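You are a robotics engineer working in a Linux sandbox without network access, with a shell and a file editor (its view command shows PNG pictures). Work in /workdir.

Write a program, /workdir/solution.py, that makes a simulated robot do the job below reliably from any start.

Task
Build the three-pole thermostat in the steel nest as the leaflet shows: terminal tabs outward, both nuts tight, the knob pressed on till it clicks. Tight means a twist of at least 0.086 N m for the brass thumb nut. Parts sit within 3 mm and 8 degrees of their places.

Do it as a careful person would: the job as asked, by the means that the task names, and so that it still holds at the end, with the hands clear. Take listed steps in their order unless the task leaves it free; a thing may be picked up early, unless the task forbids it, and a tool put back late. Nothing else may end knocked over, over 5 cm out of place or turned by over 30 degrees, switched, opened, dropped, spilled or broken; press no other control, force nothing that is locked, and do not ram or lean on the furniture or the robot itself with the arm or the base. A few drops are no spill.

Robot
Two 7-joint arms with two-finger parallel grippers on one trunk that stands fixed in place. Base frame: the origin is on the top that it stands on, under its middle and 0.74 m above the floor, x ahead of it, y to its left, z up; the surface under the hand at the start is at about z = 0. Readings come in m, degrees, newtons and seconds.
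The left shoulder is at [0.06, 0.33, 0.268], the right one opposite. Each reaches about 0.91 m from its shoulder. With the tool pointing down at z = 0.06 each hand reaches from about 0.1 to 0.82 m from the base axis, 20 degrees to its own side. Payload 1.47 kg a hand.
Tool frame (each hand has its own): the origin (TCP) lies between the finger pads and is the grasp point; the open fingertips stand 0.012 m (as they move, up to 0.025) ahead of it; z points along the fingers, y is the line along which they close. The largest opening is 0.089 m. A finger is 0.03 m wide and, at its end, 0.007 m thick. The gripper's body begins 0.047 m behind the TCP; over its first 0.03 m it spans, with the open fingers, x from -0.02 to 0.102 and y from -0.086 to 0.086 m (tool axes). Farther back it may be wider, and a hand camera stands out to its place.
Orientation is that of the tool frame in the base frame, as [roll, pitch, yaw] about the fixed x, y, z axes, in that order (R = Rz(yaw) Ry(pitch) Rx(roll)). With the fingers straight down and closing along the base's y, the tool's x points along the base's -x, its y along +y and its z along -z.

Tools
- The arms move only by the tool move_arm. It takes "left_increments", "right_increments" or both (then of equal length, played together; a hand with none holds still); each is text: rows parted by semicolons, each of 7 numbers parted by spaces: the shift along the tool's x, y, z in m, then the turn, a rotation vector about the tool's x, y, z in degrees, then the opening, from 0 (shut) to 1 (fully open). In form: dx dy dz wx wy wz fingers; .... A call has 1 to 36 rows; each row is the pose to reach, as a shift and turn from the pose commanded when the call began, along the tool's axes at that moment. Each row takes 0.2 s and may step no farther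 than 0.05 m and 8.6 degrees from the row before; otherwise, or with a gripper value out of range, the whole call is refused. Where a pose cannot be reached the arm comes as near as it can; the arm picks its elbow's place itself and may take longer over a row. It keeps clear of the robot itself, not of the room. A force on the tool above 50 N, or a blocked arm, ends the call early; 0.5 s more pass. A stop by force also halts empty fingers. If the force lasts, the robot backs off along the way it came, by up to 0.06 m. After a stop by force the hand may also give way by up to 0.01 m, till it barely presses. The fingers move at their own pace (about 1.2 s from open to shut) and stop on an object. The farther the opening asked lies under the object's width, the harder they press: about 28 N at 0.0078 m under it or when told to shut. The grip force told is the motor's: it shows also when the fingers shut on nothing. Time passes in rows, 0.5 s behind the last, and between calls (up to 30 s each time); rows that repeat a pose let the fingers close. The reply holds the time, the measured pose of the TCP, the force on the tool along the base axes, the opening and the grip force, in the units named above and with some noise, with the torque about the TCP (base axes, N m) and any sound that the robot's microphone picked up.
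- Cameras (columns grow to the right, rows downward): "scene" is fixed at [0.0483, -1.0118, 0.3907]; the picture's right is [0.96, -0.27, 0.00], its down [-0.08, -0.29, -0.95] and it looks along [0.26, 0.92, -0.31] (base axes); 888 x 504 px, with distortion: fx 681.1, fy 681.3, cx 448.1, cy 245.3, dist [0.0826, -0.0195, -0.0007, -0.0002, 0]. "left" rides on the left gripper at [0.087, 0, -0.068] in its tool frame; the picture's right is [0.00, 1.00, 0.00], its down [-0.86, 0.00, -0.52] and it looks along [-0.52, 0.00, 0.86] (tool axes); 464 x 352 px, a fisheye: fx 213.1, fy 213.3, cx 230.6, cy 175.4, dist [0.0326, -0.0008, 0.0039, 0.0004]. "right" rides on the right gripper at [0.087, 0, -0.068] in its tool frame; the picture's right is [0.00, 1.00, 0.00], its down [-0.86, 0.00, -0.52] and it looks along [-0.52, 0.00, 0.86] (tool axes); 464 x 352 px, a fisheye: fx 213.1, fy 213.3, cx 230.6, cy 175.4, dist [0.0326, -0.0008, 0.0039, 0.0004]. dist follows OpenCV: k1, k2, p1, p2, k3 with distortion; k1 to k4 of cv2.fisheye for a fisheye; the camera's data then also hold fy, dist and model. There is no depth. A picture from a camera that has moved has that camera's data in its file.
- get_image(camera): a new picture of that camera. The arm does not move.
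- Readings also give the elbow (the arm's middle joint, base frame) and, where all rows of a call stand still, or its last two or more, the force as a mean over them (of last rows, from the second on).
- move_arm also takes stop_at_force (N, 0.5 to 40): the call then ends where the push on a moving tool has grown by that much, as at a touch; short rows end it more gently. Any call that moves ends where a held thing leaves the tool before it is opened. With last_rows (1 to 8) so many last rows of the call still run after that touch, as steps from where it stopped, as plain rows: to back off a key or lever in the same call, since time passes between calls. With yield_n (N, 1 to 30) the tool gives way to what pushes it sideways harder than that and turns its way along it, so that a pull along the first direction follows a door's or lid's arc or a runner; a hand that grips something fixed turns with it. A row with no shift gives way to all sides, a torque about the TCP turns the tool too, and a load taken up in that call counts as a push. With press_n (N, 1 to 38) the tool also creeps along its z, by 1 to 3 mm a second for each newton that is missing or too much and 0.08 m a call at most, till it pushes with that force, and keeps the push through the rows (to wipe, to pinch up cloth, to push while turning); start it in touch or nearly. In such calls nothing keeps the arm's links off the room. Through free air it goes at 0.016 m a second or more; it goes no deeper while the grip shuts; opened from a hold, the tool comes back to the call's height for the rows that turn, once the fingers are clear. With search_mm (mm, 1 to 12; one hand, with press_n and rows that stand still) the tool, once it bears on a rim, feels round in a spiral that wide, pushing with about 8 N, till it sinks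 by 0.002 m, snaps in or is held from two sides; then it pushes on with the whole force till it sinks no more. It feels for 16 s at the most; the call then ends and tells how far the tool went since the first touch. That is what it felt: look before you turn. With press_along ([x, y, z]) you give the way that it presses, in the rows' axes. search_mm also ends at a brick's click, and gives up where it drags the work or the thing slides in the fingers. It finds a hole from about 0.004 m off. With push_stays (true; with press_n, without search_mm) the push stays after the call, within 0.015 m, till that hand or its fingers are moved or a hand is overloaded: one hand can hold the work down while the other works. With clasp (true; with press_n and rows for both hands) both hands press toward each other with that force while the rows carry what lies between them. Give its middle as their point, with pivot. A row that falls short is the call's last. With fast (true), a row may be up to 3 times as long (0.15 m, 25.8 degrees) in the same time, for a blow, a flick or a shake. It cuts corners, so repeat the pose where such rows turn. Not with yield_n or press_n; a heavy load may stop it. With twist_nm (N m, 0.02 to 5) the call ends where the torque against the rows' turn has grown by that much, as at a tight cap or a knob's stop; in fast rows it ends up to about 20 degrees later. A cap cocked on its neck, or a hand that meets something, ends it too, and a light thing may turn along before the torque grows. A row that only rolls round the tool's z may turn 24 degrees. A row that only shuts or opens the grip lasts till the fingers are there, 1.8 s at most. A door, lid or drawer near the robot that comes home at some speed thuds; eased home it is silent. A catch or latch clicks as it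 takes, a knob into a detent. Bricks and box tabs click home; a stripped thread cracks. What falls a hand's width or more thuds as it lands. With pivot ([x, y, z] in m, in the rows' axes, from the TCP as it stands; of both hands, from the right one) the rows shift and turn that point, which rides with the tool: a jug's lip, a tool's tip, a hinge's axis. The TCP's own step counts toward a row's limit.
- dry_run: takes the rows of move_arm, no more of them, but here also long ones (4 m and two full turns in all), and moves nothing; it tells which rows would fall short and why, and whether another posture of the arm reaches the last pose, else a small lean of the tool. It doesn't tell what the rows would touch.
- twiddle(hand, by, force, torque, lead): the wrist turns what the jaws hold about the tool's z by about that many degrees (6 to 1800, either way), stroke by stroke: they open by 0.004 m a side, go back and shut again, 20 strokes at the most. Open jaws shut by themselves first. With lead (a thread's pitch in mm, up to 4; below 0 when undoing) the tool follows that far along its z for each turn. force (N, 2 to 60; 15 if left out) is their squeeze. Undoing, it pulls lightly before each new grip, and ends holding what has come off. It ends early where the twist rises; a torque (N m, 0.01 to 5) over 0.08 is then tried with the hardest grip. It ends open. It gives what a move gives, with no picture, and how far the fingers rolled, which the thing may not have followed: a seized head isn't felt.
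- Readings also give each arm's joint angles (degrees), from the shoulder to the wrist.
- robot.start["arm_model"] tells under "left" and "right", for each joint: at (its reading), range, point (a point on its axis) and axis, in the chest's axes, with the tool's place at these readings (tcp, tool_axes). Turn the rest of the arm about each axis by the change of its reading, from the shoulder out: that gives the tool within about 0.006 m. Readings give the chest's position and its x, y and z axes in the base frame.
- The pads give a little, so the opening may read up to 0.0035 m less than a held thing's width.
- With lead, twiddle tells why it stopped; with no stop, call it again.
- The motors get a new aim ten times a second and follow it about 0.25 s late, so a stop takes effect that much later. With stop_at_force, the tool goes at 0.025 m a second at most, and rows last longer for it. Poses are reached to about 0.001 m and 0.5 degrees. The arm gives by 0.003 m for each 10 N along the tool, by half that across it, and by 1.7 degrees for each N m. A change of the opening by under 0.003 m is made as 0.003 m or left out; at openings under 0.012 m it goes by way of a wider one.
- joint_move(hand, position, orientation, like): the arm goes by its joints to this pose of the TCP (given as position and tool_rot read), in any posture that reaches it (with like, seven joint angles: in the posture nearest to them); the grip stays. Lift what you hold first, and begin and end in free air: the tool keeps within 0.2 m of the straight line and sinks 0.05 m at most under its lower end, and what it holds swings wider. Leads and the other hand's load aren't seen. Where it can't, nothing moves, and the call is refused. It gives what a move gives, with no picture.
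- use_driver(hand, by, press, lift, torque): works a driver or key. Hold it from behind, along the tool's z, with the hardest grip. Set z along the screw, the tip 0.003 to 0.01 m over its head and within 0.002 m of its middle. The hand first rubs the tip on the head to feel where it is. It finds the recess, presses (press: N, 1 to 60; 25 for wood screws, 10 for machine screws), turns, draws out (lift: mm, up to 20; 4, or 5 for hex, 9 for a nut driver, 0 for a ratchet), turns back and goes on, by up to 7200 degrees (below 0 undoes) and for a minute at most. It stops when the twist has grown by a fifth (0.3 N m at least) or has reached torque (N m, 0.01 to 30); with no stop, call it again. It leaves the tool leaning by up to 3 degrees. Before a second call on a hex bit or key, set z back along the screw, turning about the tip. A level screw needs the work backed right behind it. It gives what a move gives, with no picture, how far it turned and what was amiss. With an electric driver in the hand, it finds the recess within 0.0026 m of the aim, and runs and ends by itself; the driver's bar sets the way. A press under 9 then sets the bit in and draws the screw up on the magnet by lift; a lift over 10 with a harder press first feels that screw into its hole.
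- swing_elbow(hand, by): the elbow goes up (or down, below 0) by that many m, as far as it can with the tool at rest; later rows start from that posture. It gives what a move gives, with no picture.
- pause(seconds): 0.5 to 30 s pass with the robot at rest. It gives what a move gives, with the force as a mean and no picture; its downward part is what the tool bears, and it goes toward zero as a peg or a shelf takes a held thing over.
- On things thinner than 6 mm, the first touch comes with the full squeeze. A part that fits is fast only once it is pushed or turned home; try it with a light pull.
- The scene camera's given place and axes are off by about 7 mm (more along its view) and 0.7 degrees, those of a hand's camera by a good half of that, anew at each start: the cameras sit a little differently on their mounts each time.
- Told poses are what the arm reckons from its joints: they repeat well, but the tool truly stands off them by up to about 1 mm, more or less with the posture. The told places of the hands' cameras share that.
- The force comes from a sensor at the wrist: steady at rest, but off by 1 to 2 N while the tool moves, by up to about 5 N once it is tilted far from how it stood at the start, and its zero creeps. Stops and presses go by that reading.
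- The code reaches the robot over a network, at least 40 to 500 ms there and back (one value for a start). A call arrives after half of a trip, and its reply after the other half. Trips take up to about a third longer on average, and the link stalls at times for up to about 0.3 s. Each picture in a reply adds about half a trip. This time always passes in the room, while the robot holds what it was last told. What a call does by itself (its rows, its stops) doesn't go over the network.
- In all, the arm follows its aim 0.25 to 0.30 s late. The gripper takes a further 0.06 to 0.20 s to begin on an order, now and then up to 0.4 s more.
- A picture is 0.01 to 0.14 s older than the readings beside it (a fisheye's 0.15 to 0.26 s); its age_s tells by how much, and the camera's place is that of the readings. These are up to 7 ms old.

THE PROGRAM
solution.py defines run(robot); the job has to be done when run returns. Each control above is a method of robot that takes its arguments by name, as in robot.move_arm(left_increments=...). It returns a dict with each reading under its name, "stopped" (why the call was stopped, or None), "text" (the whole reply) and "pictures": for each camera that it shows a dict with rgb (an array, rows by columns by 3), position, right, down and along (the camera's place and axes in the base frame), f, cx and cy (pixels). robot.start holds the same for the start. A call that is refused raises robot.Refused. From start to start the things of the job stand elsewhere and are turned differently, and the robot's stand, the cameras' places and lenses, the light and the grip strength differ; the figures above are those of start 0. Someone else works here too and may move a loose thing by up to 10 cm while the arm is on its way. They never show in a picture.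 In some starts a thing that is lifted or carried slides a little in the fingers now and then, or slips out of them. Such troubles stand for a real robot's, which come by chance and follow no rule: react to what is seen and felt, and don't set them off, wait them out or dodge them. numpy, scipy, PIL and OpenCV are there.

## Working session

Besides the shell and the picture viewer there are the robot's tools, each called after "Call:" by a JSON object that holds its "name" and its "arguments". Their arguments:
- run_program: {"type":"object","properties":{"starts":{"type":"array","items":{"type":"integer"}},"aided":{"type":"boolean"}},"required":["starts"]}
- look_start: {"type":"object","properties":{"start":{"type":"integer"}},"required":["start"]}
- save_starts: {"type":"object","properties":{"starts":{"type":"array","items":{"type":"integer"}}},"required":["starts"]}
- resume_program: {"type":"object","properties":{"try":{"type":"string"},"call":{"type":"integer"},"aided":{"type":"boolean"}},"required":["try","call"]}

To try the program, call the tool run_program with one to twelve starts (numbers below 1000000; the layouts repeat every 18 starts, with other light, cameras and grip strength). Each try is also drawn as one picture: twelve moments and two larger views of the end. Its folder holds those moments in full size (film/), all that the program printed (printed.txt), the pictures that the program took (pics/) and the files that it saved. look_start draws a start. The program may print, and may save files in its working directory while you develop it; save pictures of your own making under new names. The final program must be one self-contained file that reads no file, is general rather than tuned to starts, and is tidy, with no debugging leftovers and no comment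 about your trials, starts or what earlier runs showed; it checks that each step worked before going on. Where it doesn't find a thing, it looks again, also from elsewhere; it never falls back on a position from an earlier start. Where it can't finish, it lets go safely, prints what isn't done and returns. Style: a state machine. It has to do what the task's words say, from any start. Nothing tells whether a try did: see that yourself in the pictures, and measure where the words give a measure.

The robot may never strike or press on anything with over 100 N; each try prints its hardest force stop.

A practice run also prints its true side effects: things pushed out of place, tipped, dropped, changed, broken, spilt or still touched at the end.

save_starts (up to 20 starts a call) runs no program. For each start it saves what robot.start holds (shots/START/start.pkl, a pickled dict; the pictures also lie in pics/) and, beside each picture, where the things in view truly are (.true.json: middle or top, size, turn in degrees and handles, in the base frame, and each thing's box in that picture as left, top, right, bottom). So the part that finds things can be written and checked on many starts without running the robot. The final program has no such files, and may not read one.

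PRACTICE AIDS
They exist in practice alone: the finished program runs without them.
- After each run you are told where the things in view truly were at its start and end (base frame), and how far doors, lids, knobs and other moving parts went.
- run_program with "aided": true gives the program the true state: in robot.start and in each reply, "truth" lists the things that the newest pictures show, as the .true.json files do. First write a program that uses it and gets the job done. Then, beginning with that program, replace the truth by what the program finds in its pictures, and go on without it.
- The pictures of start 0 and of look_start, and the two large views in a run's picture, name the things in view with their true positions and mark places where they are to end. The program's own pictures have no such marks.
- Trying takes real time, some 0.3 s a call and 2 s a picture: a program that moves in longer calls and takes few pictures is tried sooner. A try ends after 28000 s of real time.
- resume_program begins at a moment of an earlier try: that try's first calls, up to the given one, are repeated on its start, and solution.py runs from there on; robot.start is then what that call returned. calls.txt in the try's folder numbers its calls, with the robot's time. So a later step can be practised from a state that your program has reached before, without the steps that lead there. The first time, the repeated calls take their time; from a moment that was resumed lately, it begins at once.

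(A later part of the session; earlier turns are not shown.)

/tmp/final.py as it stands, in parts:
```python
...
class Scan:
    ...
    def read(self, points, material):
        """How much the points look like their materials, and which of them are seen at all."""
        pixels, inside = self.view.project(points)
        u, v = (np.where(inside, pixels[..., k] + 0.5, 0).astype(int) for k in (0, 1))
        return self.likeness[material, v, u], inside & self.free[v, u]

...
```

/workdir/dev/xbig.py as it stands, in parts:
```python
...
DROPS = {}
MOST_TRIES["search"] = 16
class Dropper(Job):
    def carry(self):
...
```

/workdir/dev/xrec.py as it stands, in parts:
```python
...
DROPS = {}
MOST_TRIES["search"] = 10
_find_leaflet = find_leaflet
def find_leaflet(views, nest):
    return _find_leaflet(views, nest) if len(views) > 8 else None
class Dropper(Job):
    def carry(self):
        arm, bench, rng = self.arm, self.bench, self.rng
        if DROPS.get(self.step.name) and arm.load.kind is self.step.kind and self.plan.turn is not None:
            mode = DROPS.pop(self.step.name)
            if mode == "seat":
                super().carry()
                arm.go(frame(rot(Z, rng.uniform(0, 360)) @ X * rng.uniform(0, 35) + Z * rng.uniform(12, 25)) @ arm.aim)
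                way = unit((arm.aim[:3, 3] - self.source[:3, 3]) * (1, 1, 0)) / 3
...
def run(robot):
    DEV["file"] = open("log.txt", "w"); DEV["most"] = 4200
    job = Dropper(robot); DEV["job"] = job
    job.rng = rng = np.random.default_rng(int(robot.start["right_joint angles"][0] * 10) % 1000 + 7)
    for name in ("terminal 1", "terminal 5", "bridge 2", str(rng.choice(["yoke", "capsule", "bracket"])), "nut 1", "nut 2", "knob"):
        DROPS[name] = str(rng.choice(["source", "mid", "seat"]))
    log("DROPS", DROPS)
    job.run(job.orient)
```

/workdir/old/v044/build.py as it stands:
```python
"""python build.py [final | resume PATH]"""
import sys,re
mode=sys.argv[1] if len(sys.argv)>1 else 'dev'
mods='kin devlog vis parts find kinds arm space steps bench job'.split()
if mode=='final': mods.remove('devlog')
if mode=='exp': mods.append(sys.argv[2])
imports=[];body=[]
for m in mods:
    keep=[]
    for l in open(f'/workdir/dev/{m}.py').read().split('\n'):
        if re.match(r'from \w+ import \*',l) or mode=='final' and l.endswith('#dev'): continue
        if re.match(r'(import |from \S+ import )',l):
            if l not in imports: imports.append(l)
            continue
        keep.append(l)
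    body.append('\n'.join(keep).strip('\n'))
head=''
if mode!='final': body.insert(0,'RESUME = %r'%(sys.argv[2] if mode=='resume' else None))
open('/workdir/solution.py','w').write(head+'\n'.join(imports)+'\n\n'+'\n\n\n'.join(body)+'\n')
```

Call:
{"name": "run_program", "arguments": {"starts": [300,309,310,312,313,314]}}

```text
start 300: the program ran to its end; ended at 1542 s after 618 calls; force stops 0; side effects: none; picture: runs/050_start300/film.png
truly, at the start (base frame, m): ceramic switch body middle [0.472, 0.012, 0.036], turned 59.0 degrees; brass terminal middle [0.141, 0.13, 0.013], turned -93.0 degrees; brass terminal middle [0.142, 0.086, 0.013], turned -88.0 degrees; brass terminal middle [0.143, 0.041, 0.013], turned -83.0 degrees; brass terminal middle [0.187, 0.131, 0.013], turned -93.0 degrees; brass terminal middle [0.188, 0.087, 0.013], turned -88.0 degrees; brass terminal middle [0.189, 0.042, 0.013], turned -83.0 degrees; contact bridge middle [0.313, 0.258, 0.02], turned -67.0 degrees; contact bridge middle [0.328, 0.217, 0.02], turned -71.0 degrees; contact bridge middle [0.343, 0.176, 0.02], turned -75.0 degrees; pusher yoke middle [0.419, -0.237, 0.005], turned -173.0 degrees; sensor capsule middle [0.452, -0.126, 0.008], turned -87.0 degrees; spindle bracket middle [0.25, -0.301, 0.016], turned 156.0 degrees; brass thumb nut middle [0.299, -0.134, 0.005], turned 139.0 degrees; brass thumb nut middle [0.062, -0.155, 0.005], turned -123.0 degrees; dial knob middle [0.23, -0.216, 0.01], turned -100.0 degrees
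truly, at the end (base frame, m): ceramic switch body middle [0.33, -0.05, 0.048], turned 90.0 degrees; brass terminal middle [0.306, -0.05, 0.029], turned -89.0 degrees; brass terminal middle [0.307, -0.069, 0.029], turned -90.0 degrees; brass terminal middle [0.306, -0.031, 0.029], turned -90.0 degrees; brass terminal middle [0.355, -0.07, 0.029], turned 89.0 degrees; brass terminal middle [0.355, -0.05, 0.029], turned 91.0 degrees; contact bridge middle [0.33, -0.032, 0.035], turned -90.0 degrees; contact bridge middle [0.331, -0.069, 0.035], turned -89.0 degrees; contact bridge middle [0.33, -0.05, 0.036], turned -90.0 degrees; pusher yoke middle [0.33, -0.05, 0.055], turned -90.0 degrees; sensor capsule middle [0.332, -0.05, 0.064], turned -90.0 degrees; spindle bracket middle [0.331, -0.05, 0.084], turned -90.0 degrees; brass thumb nut middle [0.33, -0.085, 0.081], turned 132.0 degrees; brass thumb nut middle [0.33, -0.015, 0.081], turned -74.0 degrees; dial knob middle [0.331, -0.05, 0.097], turned 156.0 degrees
carry: stopped in row 5 (right hand): the held thing left the tool; the commanded pose is now the measured one
carry: stopped in row 4 (right hand): the held thing left the tool; the commanded pose is now the measured one
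The thermostat is built.

start 309: the program ran to its end; ended at 1562 s after 539 calls; force stops 0; side effects: none; picture: runs/050_start309/film.png
truly, at the start (base frame, m): ceramic switch body middle [0.839, -0.09, 0.036], turned 129.0 degrees; brass terminal middle [0.643, 0.054, 0.013], turned 166.0 degrees; brass terminal middle [0.6, 0.061, 0.013], turned 171.0 degrees; brass terminal middle [0.556, 0.069, 0.013], turned 176.0 degrees; brass terminal middle [0.635, 0.008, 0.013], turned 166.0 degrees; brass terminal middle [0.592, 0.016, 0.013], turned 171.0 degrees; brass terminal middle [0.548, 0.024, 0.013], turned 176.0 degrees; contact bridge middle [0.598, -0.128, 0.02], turned -147.0 degrees; contact bridge middle [0.56, -0.15, 0.02], turned -151.0 degrees; contact bridge middle [0.522, -0.172, 0.02], turned -155.0 degrees; pusher yoke middle [0.323, 0.164, 0.005], turned -68.0 degrees; sensor capsule middle [0.262, -0.113, 0.008], turned 92.0 degrees; spindle bracket middle [0.245, 0.0, 0.016], turned 6.0 degrees; brass thumb nut middle [0.135, 0.068, 0.005], turned 117.0 degrees; brass thumb nut middle [0.078, -0.217, 0.005], turned -53.0 degrees; dial knob middle [0.158, 0.237, 0.01], turned -149.0 degrees
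truly, at the end (base frame, m): ceramic switch body middle [0.4, -0.03, 0.048], turned -180.0 degrees; brass terminal middle [0.419, -0.006, 0.029], turned 180.0 degrees; brass terminal middle [0.419, -0.054, 0.029], turned 1.0 degrees; brass terminal middle [0.4, -0.054, 0.029], turned 0.0 degrees; brass terminal middle [0.381, -0.054, 0.029], turned 0.0 degrees; brass terminal middle [0.4, -0.006, 0.029], turned -180.0 degrees; brass terminal middle [0.381, -0.006, 0.029], turned -180.0 degrees; contact bridge middle [0.419, -0.03, 0.035], turned 179.0 degrees; contact bridge middle [0.381, -0.03, 0.035], turned -180.0 degrees; contact bridge middle [0.4, -0.03, 0.036], turned -180.0 degrees; pusher yoke middle [0.4, -0.03, 0.055], turned 0.0 degrees; sensor capsule middle [0.401, -0.032, 0.064], turned -179.0 degrees; spindle bracket middle [0.4, -0.031, 0.084], turned 0.0 degrees; brass thumb nut middle [0.365, -0.03, 0.081], turned 78.0 degrees; brass thumb nut middle [0.435, -0.03, 0.081], turned -104.0 degrees; dial knob middle [0.4, -0.031, 0.097], turned -134.0 degrees
grasp: the fingers did not get hold of the terminal
search: no free way for the right hand
The thermostat is built.

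start 310: the program ran to its end; ended at 1577 s after 630 calls; force stops 0; side effects: none; picture: runs/050_start310/film.png
truly, at the start (base frame, m): ceramic switch body middle [0.5, 0.165, 0.036], turned -30.0 degrees; brass terminal middle [0.318, 0.08, 0.013], turned -110.0 degrees; brass terminal middle [0.305, 0.037, 0.013], turned -105.0 degrees; brass terminal middle [0.293, -0.005, 0.013], turned -100.0 degrees; brass terminal middle [0.362, 0.067, 0.013], turned -110.0 degrees; brass terminal middle [0.35, 0.025, 0.013], turned -105.0 degrees; brass terminal middle [0.337, -0.018, 0.013], turned -100.0 degrees; contact bridge middle [0.484, -0.022, 0.02], turned -80.0 degrees; contact bridge middle [0.489, -0.066, 0.02], turned -84.0 degrees; contact bridge middle [0.494, -0.11, 0.02], turned -88.0 degrees; pusher yoke middle [0.466, -0.432, 0.005], turned -156.0 degrees; sensor capsule middle [0.405, -0.316, 0.008], turned 103.0 degrees; spindle bracket middle [0.233, -0.218, 0.016], turned 103.0 degrees; brass thumb nut middle [0.656, -0.473, 0.005], turned 172.0 degrees; brass thumb nut middle [0.218, -0.341, 0.005], turned -149.0 degrees; dial knob middle [0.517, -0.241, 0.01], turned -172.0 degrees
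truly, at the end (base frame, m): ceramic switch body middle [0.38, -0.2, 0.048], turned -90.0 degrees; brass terminal middle [0.405, -0.219, 0.029], turned 91.0 degrees; brass terminal middle [0.357, -0.219, 0.029], turned -90.0 degrees; brass terminal middle [0.357, -0.181, 0.029], turned -90.0 degrees; brass terminal middle [0.357, -0.2, 0.029], turned -90.0 degrees; contact bridge middle [0.381, -0.219, 0.035], turned -90.0 degrees; contact bridge middle [0.381, -0.181, 0.035], turned -90.0 degrees; contact bridge middle [0.381, -0.2, 0.036], turned -90.0 degrees; pusher yoke middle [0.38, -0.199, 0.055], turned -89.0 degrees; sensor capsule middle [0.382, -0.2, 0.064], turned -89.0 degrees; spindle bracket middle [0.38, -0.2, 0.084], turned 90.0 degrees; brass thumb nut middle [0.38, -0.165, 0.081], turned 179.0 degrees; brass thumb nut middle [0.38, -0.235, 0.081], turned 113.0 degrees; dial knob middle [0.38, -0.2, 0.097], turned 171.0 degrees
The thermostat is built.

start 312: the program ran to its end; ended at 1184 s after 460 calls; force stops 0; side effects: none; picture: runs/050_start312/film.png
truly, at the start (base frame, m): ceramic switch body middle [0.474, -0.125, 0.036], turned 63.0 degrees; brass terminal middle [0.227, 0.11, 0.013], turned -131.0 degrees; brass terminal middle [0.2, 0.075, 0.013], turned -126.0 degrees; brass terminal middle [0.174, 0.039, 0.013], turned -121.0 degrees; brass terminal middle [0.264, 0.083, 0.013], turned -131.0 degrees; brass terminal middle [0.237, 0.047, 0.013], turned -126.0 degrees; brass terminal middle [0.21, 0.012, 0.013], turned -121.0 degrees; contact bridge middle [0.4, 0.075, 0.02], turned -65.0 degrees; contact bridge middle [0.416, 0.034, 0.02], turned -69.0 degrees; contact bridge middle [0.432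, -0.007, 0.02], turned -73.0 degrees; pusher yoke middle [0.527, -0.571, 0.005], turned 1.0 degrees; sensor capsule middle [0.503, -0.392, 0.008], turned -79.0 degrees; spindle bracket middle [0.173, -0.442, 0.016], turned 24.0 degrees; brass thumb nut middle [0.396, -0.264, 0.005], turned -45.0 degrees; brass thumb nut middle [0.293, -0.371, 0.005], turned -34.0 degrees; dial knob middle [0.34, -0.311, 0.01], turned 10.0 degrees
truly, at the end (base frame, m): ceramic switch body middle [0.38, -0.15, 0.048], turned 90.0 degrees; brass terminal middle [0.356, -0.131, 0.029], turned -90.0 degrees; brass terminal middle [0.356, -0.169, 0.029], turned -90.0 degrees; brass terminal middle [0.355, -0.15, 0.029], turned -90.0 degrees; brass terminal middle [0.404, -0.169, 0.029], turned 90.0 degrees; contact bridge middle [0.38, -0.131, 0.035], turned -90.0 degrees; contact bridge middle [0.379, -0.169, 0.035], turned -90.0 degrees; contact bridge middle [0.38, -0.151, 0.036], turned -90.0 degrees; pusher yoke middle [0.38, -0.15, 0.055], turned 90.0 degrees; sensor capsule middle [0.382, -0.15, 0.064], turned -90.0 degrees; spindle bracket middle [0.38, -0.15, 0.084], turned 90.0 degrees; brass thumb nut middle [0.38, -0.185, 0.081], turned -8.0 degrees; brass thumb nut middle [0.38, -0.115, 0.081], turned -108.0 degrees; dial knob middle [0.38, -0.15, 0.097], turned -18.0 degrees
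The thermostat is built.

start 313: the program ran to its end; ended at 1253 s after 477 calls; force stops 0; side effects: none; picture: runs/050_start313/film.png
truly, at the start (base frame, m): ceramic switch body middle [0.269, 0.3, 0.036], turned -129.0 degrees; brass terminal middle [0.209, 0.113, 0.013], turned -94.0 degrees; brass terminal middle [0.209, 0.069, 0.013], turned -89.0 degrees; brass terminal middle [0.209, 0.024, 0.013], turned -84.0 degrees; brass terminal middle [0.255, 0.114, 0.013], turned -94.0 degrees; brass terminal middle [0.255, 0.069, 0.013], turned -89.0 degrees; brass terminal middle [0.255, 0.025, 0.013], turned -84.0 degrees; contact bridge middle [0.435, 0.144, 0.02], turned -112.0 degrees; contact bridge middle [0.416, 0.104, 0.02], turned -116.0 degrees; contact bridge middle [0.397, 0.064, 0.02], turned -120.0 degrees; pusher yoke middle [0.198, -0.129, 0.005], turned 25.0 degrees; sensor capsule middle [0.446, -0.113, 0.008], turned -22.0 degrees; spindle bracket middle [0.292, -0.257, 0.016], turned 87.0 degrees; brass thumb nut middle [0.305, -0.416, 0.005], turned 156.0 degrees; brass thumb nut middle [0.447, -0.429, 0.005], turned -69.0 degrees; dial knob middle [0.386, -0.277, 0.01], turned -109.0 degrees
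truly, at the end (base frame, m): ceramic switch body middle [0.33, -0.1, 0.048], turned -90.0 degrees; brass terminal middle [0.354, -0.101, 0.029], turned 90.0 degrees; brass terminal middle [0.354, -0.119, 0.029], turned 90.0 degrees; brass terminal middle [0.353, -0.081, 0.029], turned 90.0 degrees; brass terminal middle [0.305, -0.101, 0.029], turned -90.0 degrees; brass terminal middle [0.306, -0.082, 0.029], turned -90.0 degrees; brass terminal middle [0.306, -0.12, 0.029], turned -89.0 degrees; contact bridge middle [0.329, -0.081, 0.035], turned -90.0 degrees; contact bridge middle [0.329, -0.12, 0.035], turned -90.0 degrees; contact bridge middle [0.329, -0.1, 0.036], turned -90.0 degrees; pusher yoke middle [0.329, -0.101, 0.055], turned 90.0 degrees; sensor capsule middle [0.332, -0.101, 0.064], turned -88.0 degrees; spindle bracket middle [0.33, -0.1, 0.084], turned 90.0 degrees; brass thumb nut middle [0.33, -0.065, 0.081], turned 93.0 degrees; brass thumb nut middle [0.33, -0.135, 0.081], turned 41.0 degrees; dial knob middle [0.33, -0.1, 0.097], turned -77.0 degrees
The thermostat is built.

start 314: the program ran to its end; ended at 1395 s after 489 calls; force stops 0; side effects: none; picture: runs/050_start314/film.png
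truly, at the start (base frame, m): ceramic switch body middle [0.251, 0.313, 0.036], turned 69.0 degrees; brass terminal middle [0.223, 0.186, 0.013], turned -94.0 degrees; brass terminal middle [0.223, 0.142, 0.013], turned -89.0 degrees; brass terminal middle [0.223, 0.098, 0.013], turned -84.0 degrees; brass terminal middle [0.269, 0.186, 0.013], turned -94.0 degrees; brass terminal middle [0.269, 0.142, 0.013], turned -89.0 degrees; brass terminal middle [0.269, 0.098, 0.013], turned -84.0 degrees; contact bridge middle [0.465, 0.111, 0.02], turned -97.0 degrees; contact bridge middle [0.457, 0.068, 0.02], turned -101.0 degrees; contact bridge middle [0.449, 0.025, 0.02], turned -105.0 degrees; pusher yoke middle [0.193, -0.062, 0.005], turned -11.0 degrees; sensor capsule middle [0.44, -0.123, 0.008], turned 165.0 degrees; spindle bracket middle [0.078, -0.126, 0.016], turned -127.0 degrees; brass thumb nut middle [0.381, -0.47, 0.005], turned -69.0 degrees; brass thumb nut middle [0.281, -0.355, 0.005], turned -170.0 degrees; dial knob middle [0.386, -0.304, 0.01], turned -157.0 degrees
truly, at the end (base frame, m): ceramic switch body middle [0.33, -0.1, 0.048], turned 90.0 degrees; brass terminal middle [0.306, -0.12, 0.029], turned -91.0 degrees; brass terminal middle [0.306, -0.1, 0.029], turned -90.0 degrees; brass terminal middle [0.306, -0.082, 0.029], turned -89.0 degrees; brass terminal middle [0.354, -0.081, 0.029], turned 90.0 degrees; contact bridge middle [0.33, -0.082, 0.035], turned -90.0 degrees; contact bridge middle [0.33, -0.1, 0.036], turned -89.0 degrees; contact bridge middle [0.33, -0.12, 0.035], turned -90.0 degrees; pusher yoke middle [0.33, -0.101, 0.055], turned -90.0 degrees; sensor capsule middle [0.333, -0.101, 0.064], turned -88.0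 degrees; spindle bracket middle [0.33, -0.1, 0.084], turned -90.0 degrees; brass thumb nut middle [0.33, -0.135, 0.081], turned 29.0 degrees; brass thumb nut middle [0.33, -0.065, 0.081], turned 102.0 degrees; dial knob middle [0.33, -0.1, 0.097], turned -158.0 degrees
The thermostat is built.
```

```bash
cd /workdir/dev; cat ls.sh; for s in 300 309 310; do echo "--- $s"; grep -n "TROUBLE\|studied\|NOT SEATED\|== inspect\|== drag\|== set_down" ../runs/050_start$s/log.txt | cut -c1-170; done
```

```text
#!/bin/bash
# ls.sh RUN_startN FROM TO : stray log
awk -v a=${2:-0} -v b=${3:-9999} '$1>=a && $1<=b' /workdir/runs/$1/log.txt | grep "studied\|TROUBLE\|tilted\|DROP\|plan.*\*\|plan.*None\|give_up\|leant\| rolled \| lies \[\|suspects \[\[\|NOT SEATED\|width.*off${X:+\|$X}" | grep -v "width 1[04].[0-9]0 \|width 9.[89]\|width 13.9\|~ twiddle" | sed 's/array//; s/  */ /g; s/^ \([0-9]*\) [0-9.]* /\1 /; s/stopped in row.*left the tool.*/LEFT TOOL/' | cut -c1-${W:-165}
--- 300
209: 168  318.6 TROUBLE stopped in row 5 (right hand): the held thing left the tool; the commanded pose is now the measured one
265: 205  381.8 TROUBLE stopped in row 4 (right hand): the held thing left the tool; the commanded pose is now the measured one
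279: 213  396.4 == inspect terminal 6
292: 223  424.6 studied [138.68 113.07   4.  ] 3 ('term(137,121,-121|0.87)', 91.0, array([132.45, 113.13,   7.99]))
307: 234  453.7 == set_down terminal 6
310: 237  461.0 == inspect terminal 6
322: 251  490.4 studied [289.85  73.46   0.  ] 3 ('term(294,83,-116|0.90)', 90.0, array([289.7 ,  74.69,   4.15]))
345: 272  553.2 == set_down terminal 6
359: 281  571.5 == inspect terminal 6
371: 294  600.5 studied [410.44  69.8    0.  ] 3 ('term(411,69,110|0.88)', 1.0, array([411.05,  68.89,   7.88]))
445: 347  698.4 == inspect bridge 2
455: 355  718.6 studied [312.66 258.09   4.  ] 3 ('brid(312,258,113|0.90)', 0.0, array([312.21, 258.3 ,  18.84]))
603: 467  926.1 == set_down bracket
697: 538 1244.1 == set_down nut 2
--- 309
49:  60  156.0 == set_down switch body
162: 141  336.5 TROUBLE the fingers did not get hold of the terminal
527: 431 1090.9 TROUBLE no free way for the right hand
552: 451 1175.7 == set_down nut 2
609: 504 1473.1 == set_down knob
--- 310
339: 278  530.8 NOT SEATED
539: 469  925.4 == set_down bracket
590: 510 1036.8 == set_down nut 1
646: 560 1304.3 == set_down nut 2
```

```bash
cd /workdir/runs; sed -n 192,266p 050_start300/log.txt | cut -c1-210 | grep -v "~ \|touch\|register\|^ *[0-9]* *[0-9.]* tray\|^ *[0-9]* *[0-9.]* term(" | head -50; echo; sed -n 148,175p 050_start309/log.txt | cut -c1-230; echo; sed -n 322,350p 050_start310/log.txt | cut -c1-200
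```

```text
 158  300.9       picture 023_check wall 271 cpu 44
 158  300.9 seated [-0.05  0.44 -0.4  -0.45  0.01 -0.69] 0.89 34
 158  300.9 == go_on terminal 4
 158  300.9 == choose terminal 5
 158  300.9 yell(368,203,20|0.68) blue(164,87,91|0.93) brid(309,258,116|0.95) term(308,225,-10|0.67) brac(252,-299,156|0.98) yoke(421,-237,7|0.90) nut(301,-133,0|0.97) nut(65,-153,0|0.96) knob(233,-215,0|0.83) 
 158  300.9 == approach terminal 5
 158  300.9 plan right term(194,43,-84|0.95) (10, 12.5, 0.0, 0.0) 24 cost 48.23 0 [349.67 -49.51  19.99  -0.    -0.01  90.17] leans 0.00 -0.00
 158  300.9 route right [311. -61. 124.] [194.  43. 124.] [ 74.  -5.  -3. 141.  -0.  44. -25.]
 162  307.0       picture 024_approach wall 275 cpu 45
 162  307.0 shown term(194,44,-84|0.95) (0.96, 0.92, 58)
 162  307.0 == grasp terminal 5
 166  314.3 width 10.10 tool off [ 0.36  0.04  0.01 -0.1   0.   -0.16]
 166  314.3 == carry terminal 5
 166  314.3 route right [194.  44. 137.] [350. -50. 137.] [ 45.  -5.  -1. 139.  -0.  46. 134.]
 168  318.6 TROUBLE stopped in row 5 (right hand): the held thing left the tool; the commanded pose is now the measured one
 168  318.6 == recover terminal 5
 171  323.6 == survey terminal 5
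 172  323.6       picture 025_survey wall 288 cpu 47
 172  323.6 suspects [[299.0, 141.0, 5.0]]
 172  323.6 == choose terminal 5
 172  323.6 yell(368,203,20|0.68) blue(164,87,91|0.92) brid(309,258,116|0.95) term(308,225,-10|0.67) brac(252,-299,156|0.98) yoke(421,-237,7|0.90) nut(301,-133,0|0.97) brid(328,218,110|0.88) brid(343,177,106|0.
 172  323.6 == approach terminal 5
 172  323.6 plan right term(210,39,-101|0.93) (10, 12.5, 0.0, 0.0) 24 cost 60.53 0 [349.67 -49.51  19.99  -0.    -0.01  90.17] leans 0.00 -0.00
 172  323.6 route right [220.  34. 159.] [210.  39.  76.] [ 63.   2.   5. 143.  -0.  35. -11.]
 174  328.1       picture 026_approach wall 293 cpu 50
 174  328.1 shown term(210,38,-102|0.88) (0.9, 0.86, 54)
 174  328.1 == grasp terminal 5
 178  335.3 width 10.10 tool off [ 0.54  0.08  0.21 -0.    0.1   0.1 ]
 178  335.3 == carry terminal 5
 178  335.3 route right [210.  38. 137.] [350. -50. 137.] [ 45.  -5.  -1. 139.  -0.  46. 134.]
 180  340.9       q [ 44.  -6.  16. 140.   2.  46.  38.]
 181  343.7       q [ 36.  -6.  15. 139.   2.  46.  88.]
 182  346.3       q [ 30.  -5.  14. 139.   2.  46. 132.]
 183  348.1 == align terminal 5
 184  348.1       picture 027_align wall 311 cpu 52
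 184  348.1 held [-0.07  0.06 -0.08  0.    0.32 -0.  ] 0.68 17
 184  348.1 correction [ 1.05 -0.87 18.1   0.12  0.15  0.44]
 184  348.1 == insert terminal 5
 192  361.4 == release terminal 5
 194  364.0 == check terminal 5
 195  364.0       picture 028_check wall 327 cpu 53
 195  364.0 seated [-0.42  0.29  0.79 -0.31 -0.35 -0.71] 0.90 43
 195  364.0 == go_on terminal 5
 195  364.0 == choose terminal 6
 195  364.0 yell(368,203,20|0.68) blue(164,88,92|0.91) brid(309,258,116|0.95) term(308,225,-10|0.67) brac(252,-299,156|0.98) yoke(421,-237,7|0.90) nut(301,-133,0|0.97) brid(328,218,110|0.88) brid(343,177,106|0.
 195  364.0 == approach terminal 6
 195  364.0 plan right term(145,131,-94|0.88) (10, 12.5, 0.0, 0.0) 24 cost 121.80 0 [311.76 -49.51  20.     0.    -0.   -90.04] leans -0.00 -0.00
 195  364.0 route right [349. -51. 124.] [145. 131. 159.] [-25. -23.  99. 122.  27.  57. 153.]
 199  372.6       near 4 move_arm right [-36. -32. 113. 126.  41.  48. 144.]
 200  372.6       picture 029_approach wall 333 cpu 54

 134  319.9       picture 020_check wall 287 cpu 46
 134  319.9 register [-0.38  1.36  0.59  0.21  0.27 -0.09] 0.93 757 base [-0.08  0.11  0.01  0.01 -0.   -0.09] 0.91 364
 134  319.9 seated [ 0.03 -0.05 -0.1   0.03 -0.06 -0.48] 0.77 33
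 134  319.9 == go_on terminal 2
 134  319.9 == choose terminal 3
 134  319.9 yell(562,-152,30|0.78) blue(595,39,170|0.91) brid(522,-174,25|0.93) nut(134,66,0|0.95) brid(561,-153,-150|0.90) brac(246,-1,5|0.99) caps(265,-115,93|0.88) yoke(324,164,112|0.88) knob(160,237,0|0.77) nut(261,-155,0|0.64
 134  319.9 == approach terminal 3
 134  319.9 plan right term(590,11,171|0.94) (10, 10, 0.0, 7.0) 24 cost 54.91 0 [381.15 -50.66  19.87  -0.03   0.01  -0.14] leans 0.00 -0.00
 134  319.9 route right [412. -12. 124.] [583.  12.  76.] [  32.   39.    1.   87.   -1.   54. -137.]
 137  325.8       picture 021_approach wall 292 cpu 48
 137  325.8 shown term(591,11,175|0.90) (0.92, 0.86, 56)
 137  325.8 == grasp terminal 3
 140  334.3       ~ move_arm {'stop_at_force': 9} z 38.4 F [-0.2, 0.6, 0.0] w 23.9 []
 141  336.5 width 0.00 tool off [ 0.07 -0.28  0.11 -0.   -0.    0.19]
 141  336.5 TROUBLE the fingers did not get hold of the terminal
 141  336.5 == recover terminal 3
 144  343.5 == survey terminal 3
 145  343.5       picture 022_survey wall 304 cpu 50
 145  343.5 suspects []
 145  343.5 == choose terminal 3
 145  343.5 blue(594,39,169|0.97) yell(561,-155,30|0.78) nut(134,66,0|0.95) brac(246,-1,5|0.99) caps(265,-115,93|0.88) yoke(324,164,112|0.88) knob(160,237,0|0.77) nut(261,-155,0|0.64) term(635,3,166|0.92) term(555,65,176|0.94) ter
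 145  343.5 == approach terminal 3
 145  343.5 plan right term(635,3,166|0.92) (10, 10, 0.0, 7.0) 24 cost 47.63 0 [381.15 -50.66  19.87  -0.03   0.01  -0.14] leans -0.00 -0.00
 145  343.5 route right [584.  12. 159.] [628.   5.  76.] [  30.   47.    1.   74.   -1.   59. -135.]
 147  349.8       picture 023_approach wall 311 cpu 54
 147  349.8 shown term(634,4,170|0.94) (0.97, 0.89, 59)
 147  349.8 == grasp terminal 3
 150  358.9       ~ move_arm {'stop_at_force': 9} z 38.7 F [-0.3, 0.9, -0.3] w 23.9 []

 261  506.4       ~ move_arm {'stop_at_force': 6} z 74.8 F [0.6, 0.0, 0.2] w 14.0 ["stopped in row 13 (left hand): the force on the tool changed by as much as was asked; the commanded pose now lies on
 262  507.9       ~ move_arm {'press_n': 8} z 74.9 F [-0.4, 2.2, 8.2] w 14.0 []
 263  509.0 touch [0. 3.] lift 0.8: 6.8 6.9 6.9 off [-1.3   2.31] F [ 0.4 -1.1  2.3]
 265  512.5       ~ move_arm {'stop_at_force': 6} z 74.8 F [1.3, -0.4, -0.2] w 14.0 ["stopped in row 7 (left hand): the force on the tool changed by as much as was asked; the commanded pose now lies o
 266  514.1       ~ move_arm {'press_n': 8} z 74.7 F [-0.9, 2.4, 9.7] w 14.0 []
 267  515.2 touch [0. 0.] lift 2.4: 6.9 6.8 6.8 off [-0.85 -0.49] F [ 0.8 -0.1  3.6]
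 269  518.6       ~ move_arm {'stop_at_force': 6} z 74.8 F [0.7, 0.0, 0.4] w 14.0 ["stopped in row 6 (left hand): the force on the tool changed by as much as was asked; the commanded pose now lies on 
 270  520.1       ~ move_arm {'press_n': 8} z 74.9 F [-0.1, 1.9, 8.3] w 14.0 []
 271  521.2 touch [1.1 0. ] lift 2.3: 6.9 7.0 7.0 off [-1.79 -0.72] F [ 1.3 -0.7  2.6]
 273  525.4       ~ move_arm {'stop_at_force': 6} z 67.6 F [1.0, -0.2, 0.3] w 14.0 ["stopped in row 10 (left hand): the force on the tool changed by as much as was asked; the commanded pose now lies o
 274  526.9       ~ move_arm {'press_n': 8} z 67.6 F [-1.6, 4.1, 8.3] w 14.0 []
 275  528.0 touch [-0.55  0.95] lift 2.5: -0.3 -0.3 -0.3 off [0.66 0.57] F [0.6 0.7 2.5]
 275  528.0 == release bridge 2
 277  530.8 == check bridge 2
 278  530.8       picture 036_check wall 490 cpu 61
 278  530.8 register [-0.78 -0.71  0.54  0.06 -0.33  0.09] 0.92 481 base [ 0.1  -0.11 -0.01 -0.    0.   -0.08] 0.89 186
 278  530.8 seated [ 0.12 -0.09  0.11  0.49  0.25 -1.7 ] 0.44 32
 278  530.8 NOT SEATED
 280  534.3 == check bridge 2
 281  534.3       picture 037_check wall 492 cpu 62
 281  534.3 register [ 0.09 -0.43  0.37  0.06 -0.22  0.07] 0.86 492 base [-0.21 -0.13  0.01  0.    0.   -0.02] 0.82 103
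 281  534.3 seated [-0.13  0.33  0.62 -0.53 -0.31 -0.67] 0.88 44
 281  534.3 == go_on bridge 2
 281  534.3 == choose bridge 3
 281  534.3 blue(328,33,74|0.78) yell(488,-67,97|0.85) brac(233,-218,103|0.99) yoke(465,-433,24|0.89) nut(218,-341,0|0.95) caps(407,-316,103|0.79) knob(517,-241,0|0.75) brid(489,-67,96|0.95)
 281  534.3 == approach bridge 3
 281  534.3 plan left brid(489,-67,96|0.95) (14, 23, 0.0, 5.0) 28 cost 36.50 180 [ 380.13 -182.38   20.05   -0.04   -0.03   89.49] leans 0.00 0.00
 281  534.3 route left [ 379. -225.  118.] [488. -62. 124.] [ 43.  27.  -0.  98.   0.  55. -42.]
 285  540.6       picture 038_approach wall 497 cpu 62
```

```bash
cd /workdir/dev; grep -n "^ 145  343.5 blue" ../runs/050_start309/log.txt | cut -c200-420; python - <<'EOF'
s=open('xrec.py').read()
a=s.index('_find_leaflet = '); b=s.index('class Dropper')
s=s[:a]+s[b:]
s=s.replace('MOST_TRIES["search"] = 10\n','MOST_TRIES["search"] = 16\n')
s=s.replace('("terminal 1", "terminal 5", "bridge 2", str(rng.choice(["yoke", "capsule", "bracket"])), "nut 1", "nut 2", "knob")','("terminal 2", "terminal 6", "bridge 1", "bridge 3", "nut 1", "nut 2", "knob")')
open('xrec.py','w').write(s)
EOF
python build.py exp xrec
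```

```text
166|0.92) term(555,65,176|0.94) term(547,19,176|0.93) brid(596,-128,33|0.94) brid(520,-173,27|0.91) term(632,51,172|0.92) brid(558,-151,29|0.88)
```

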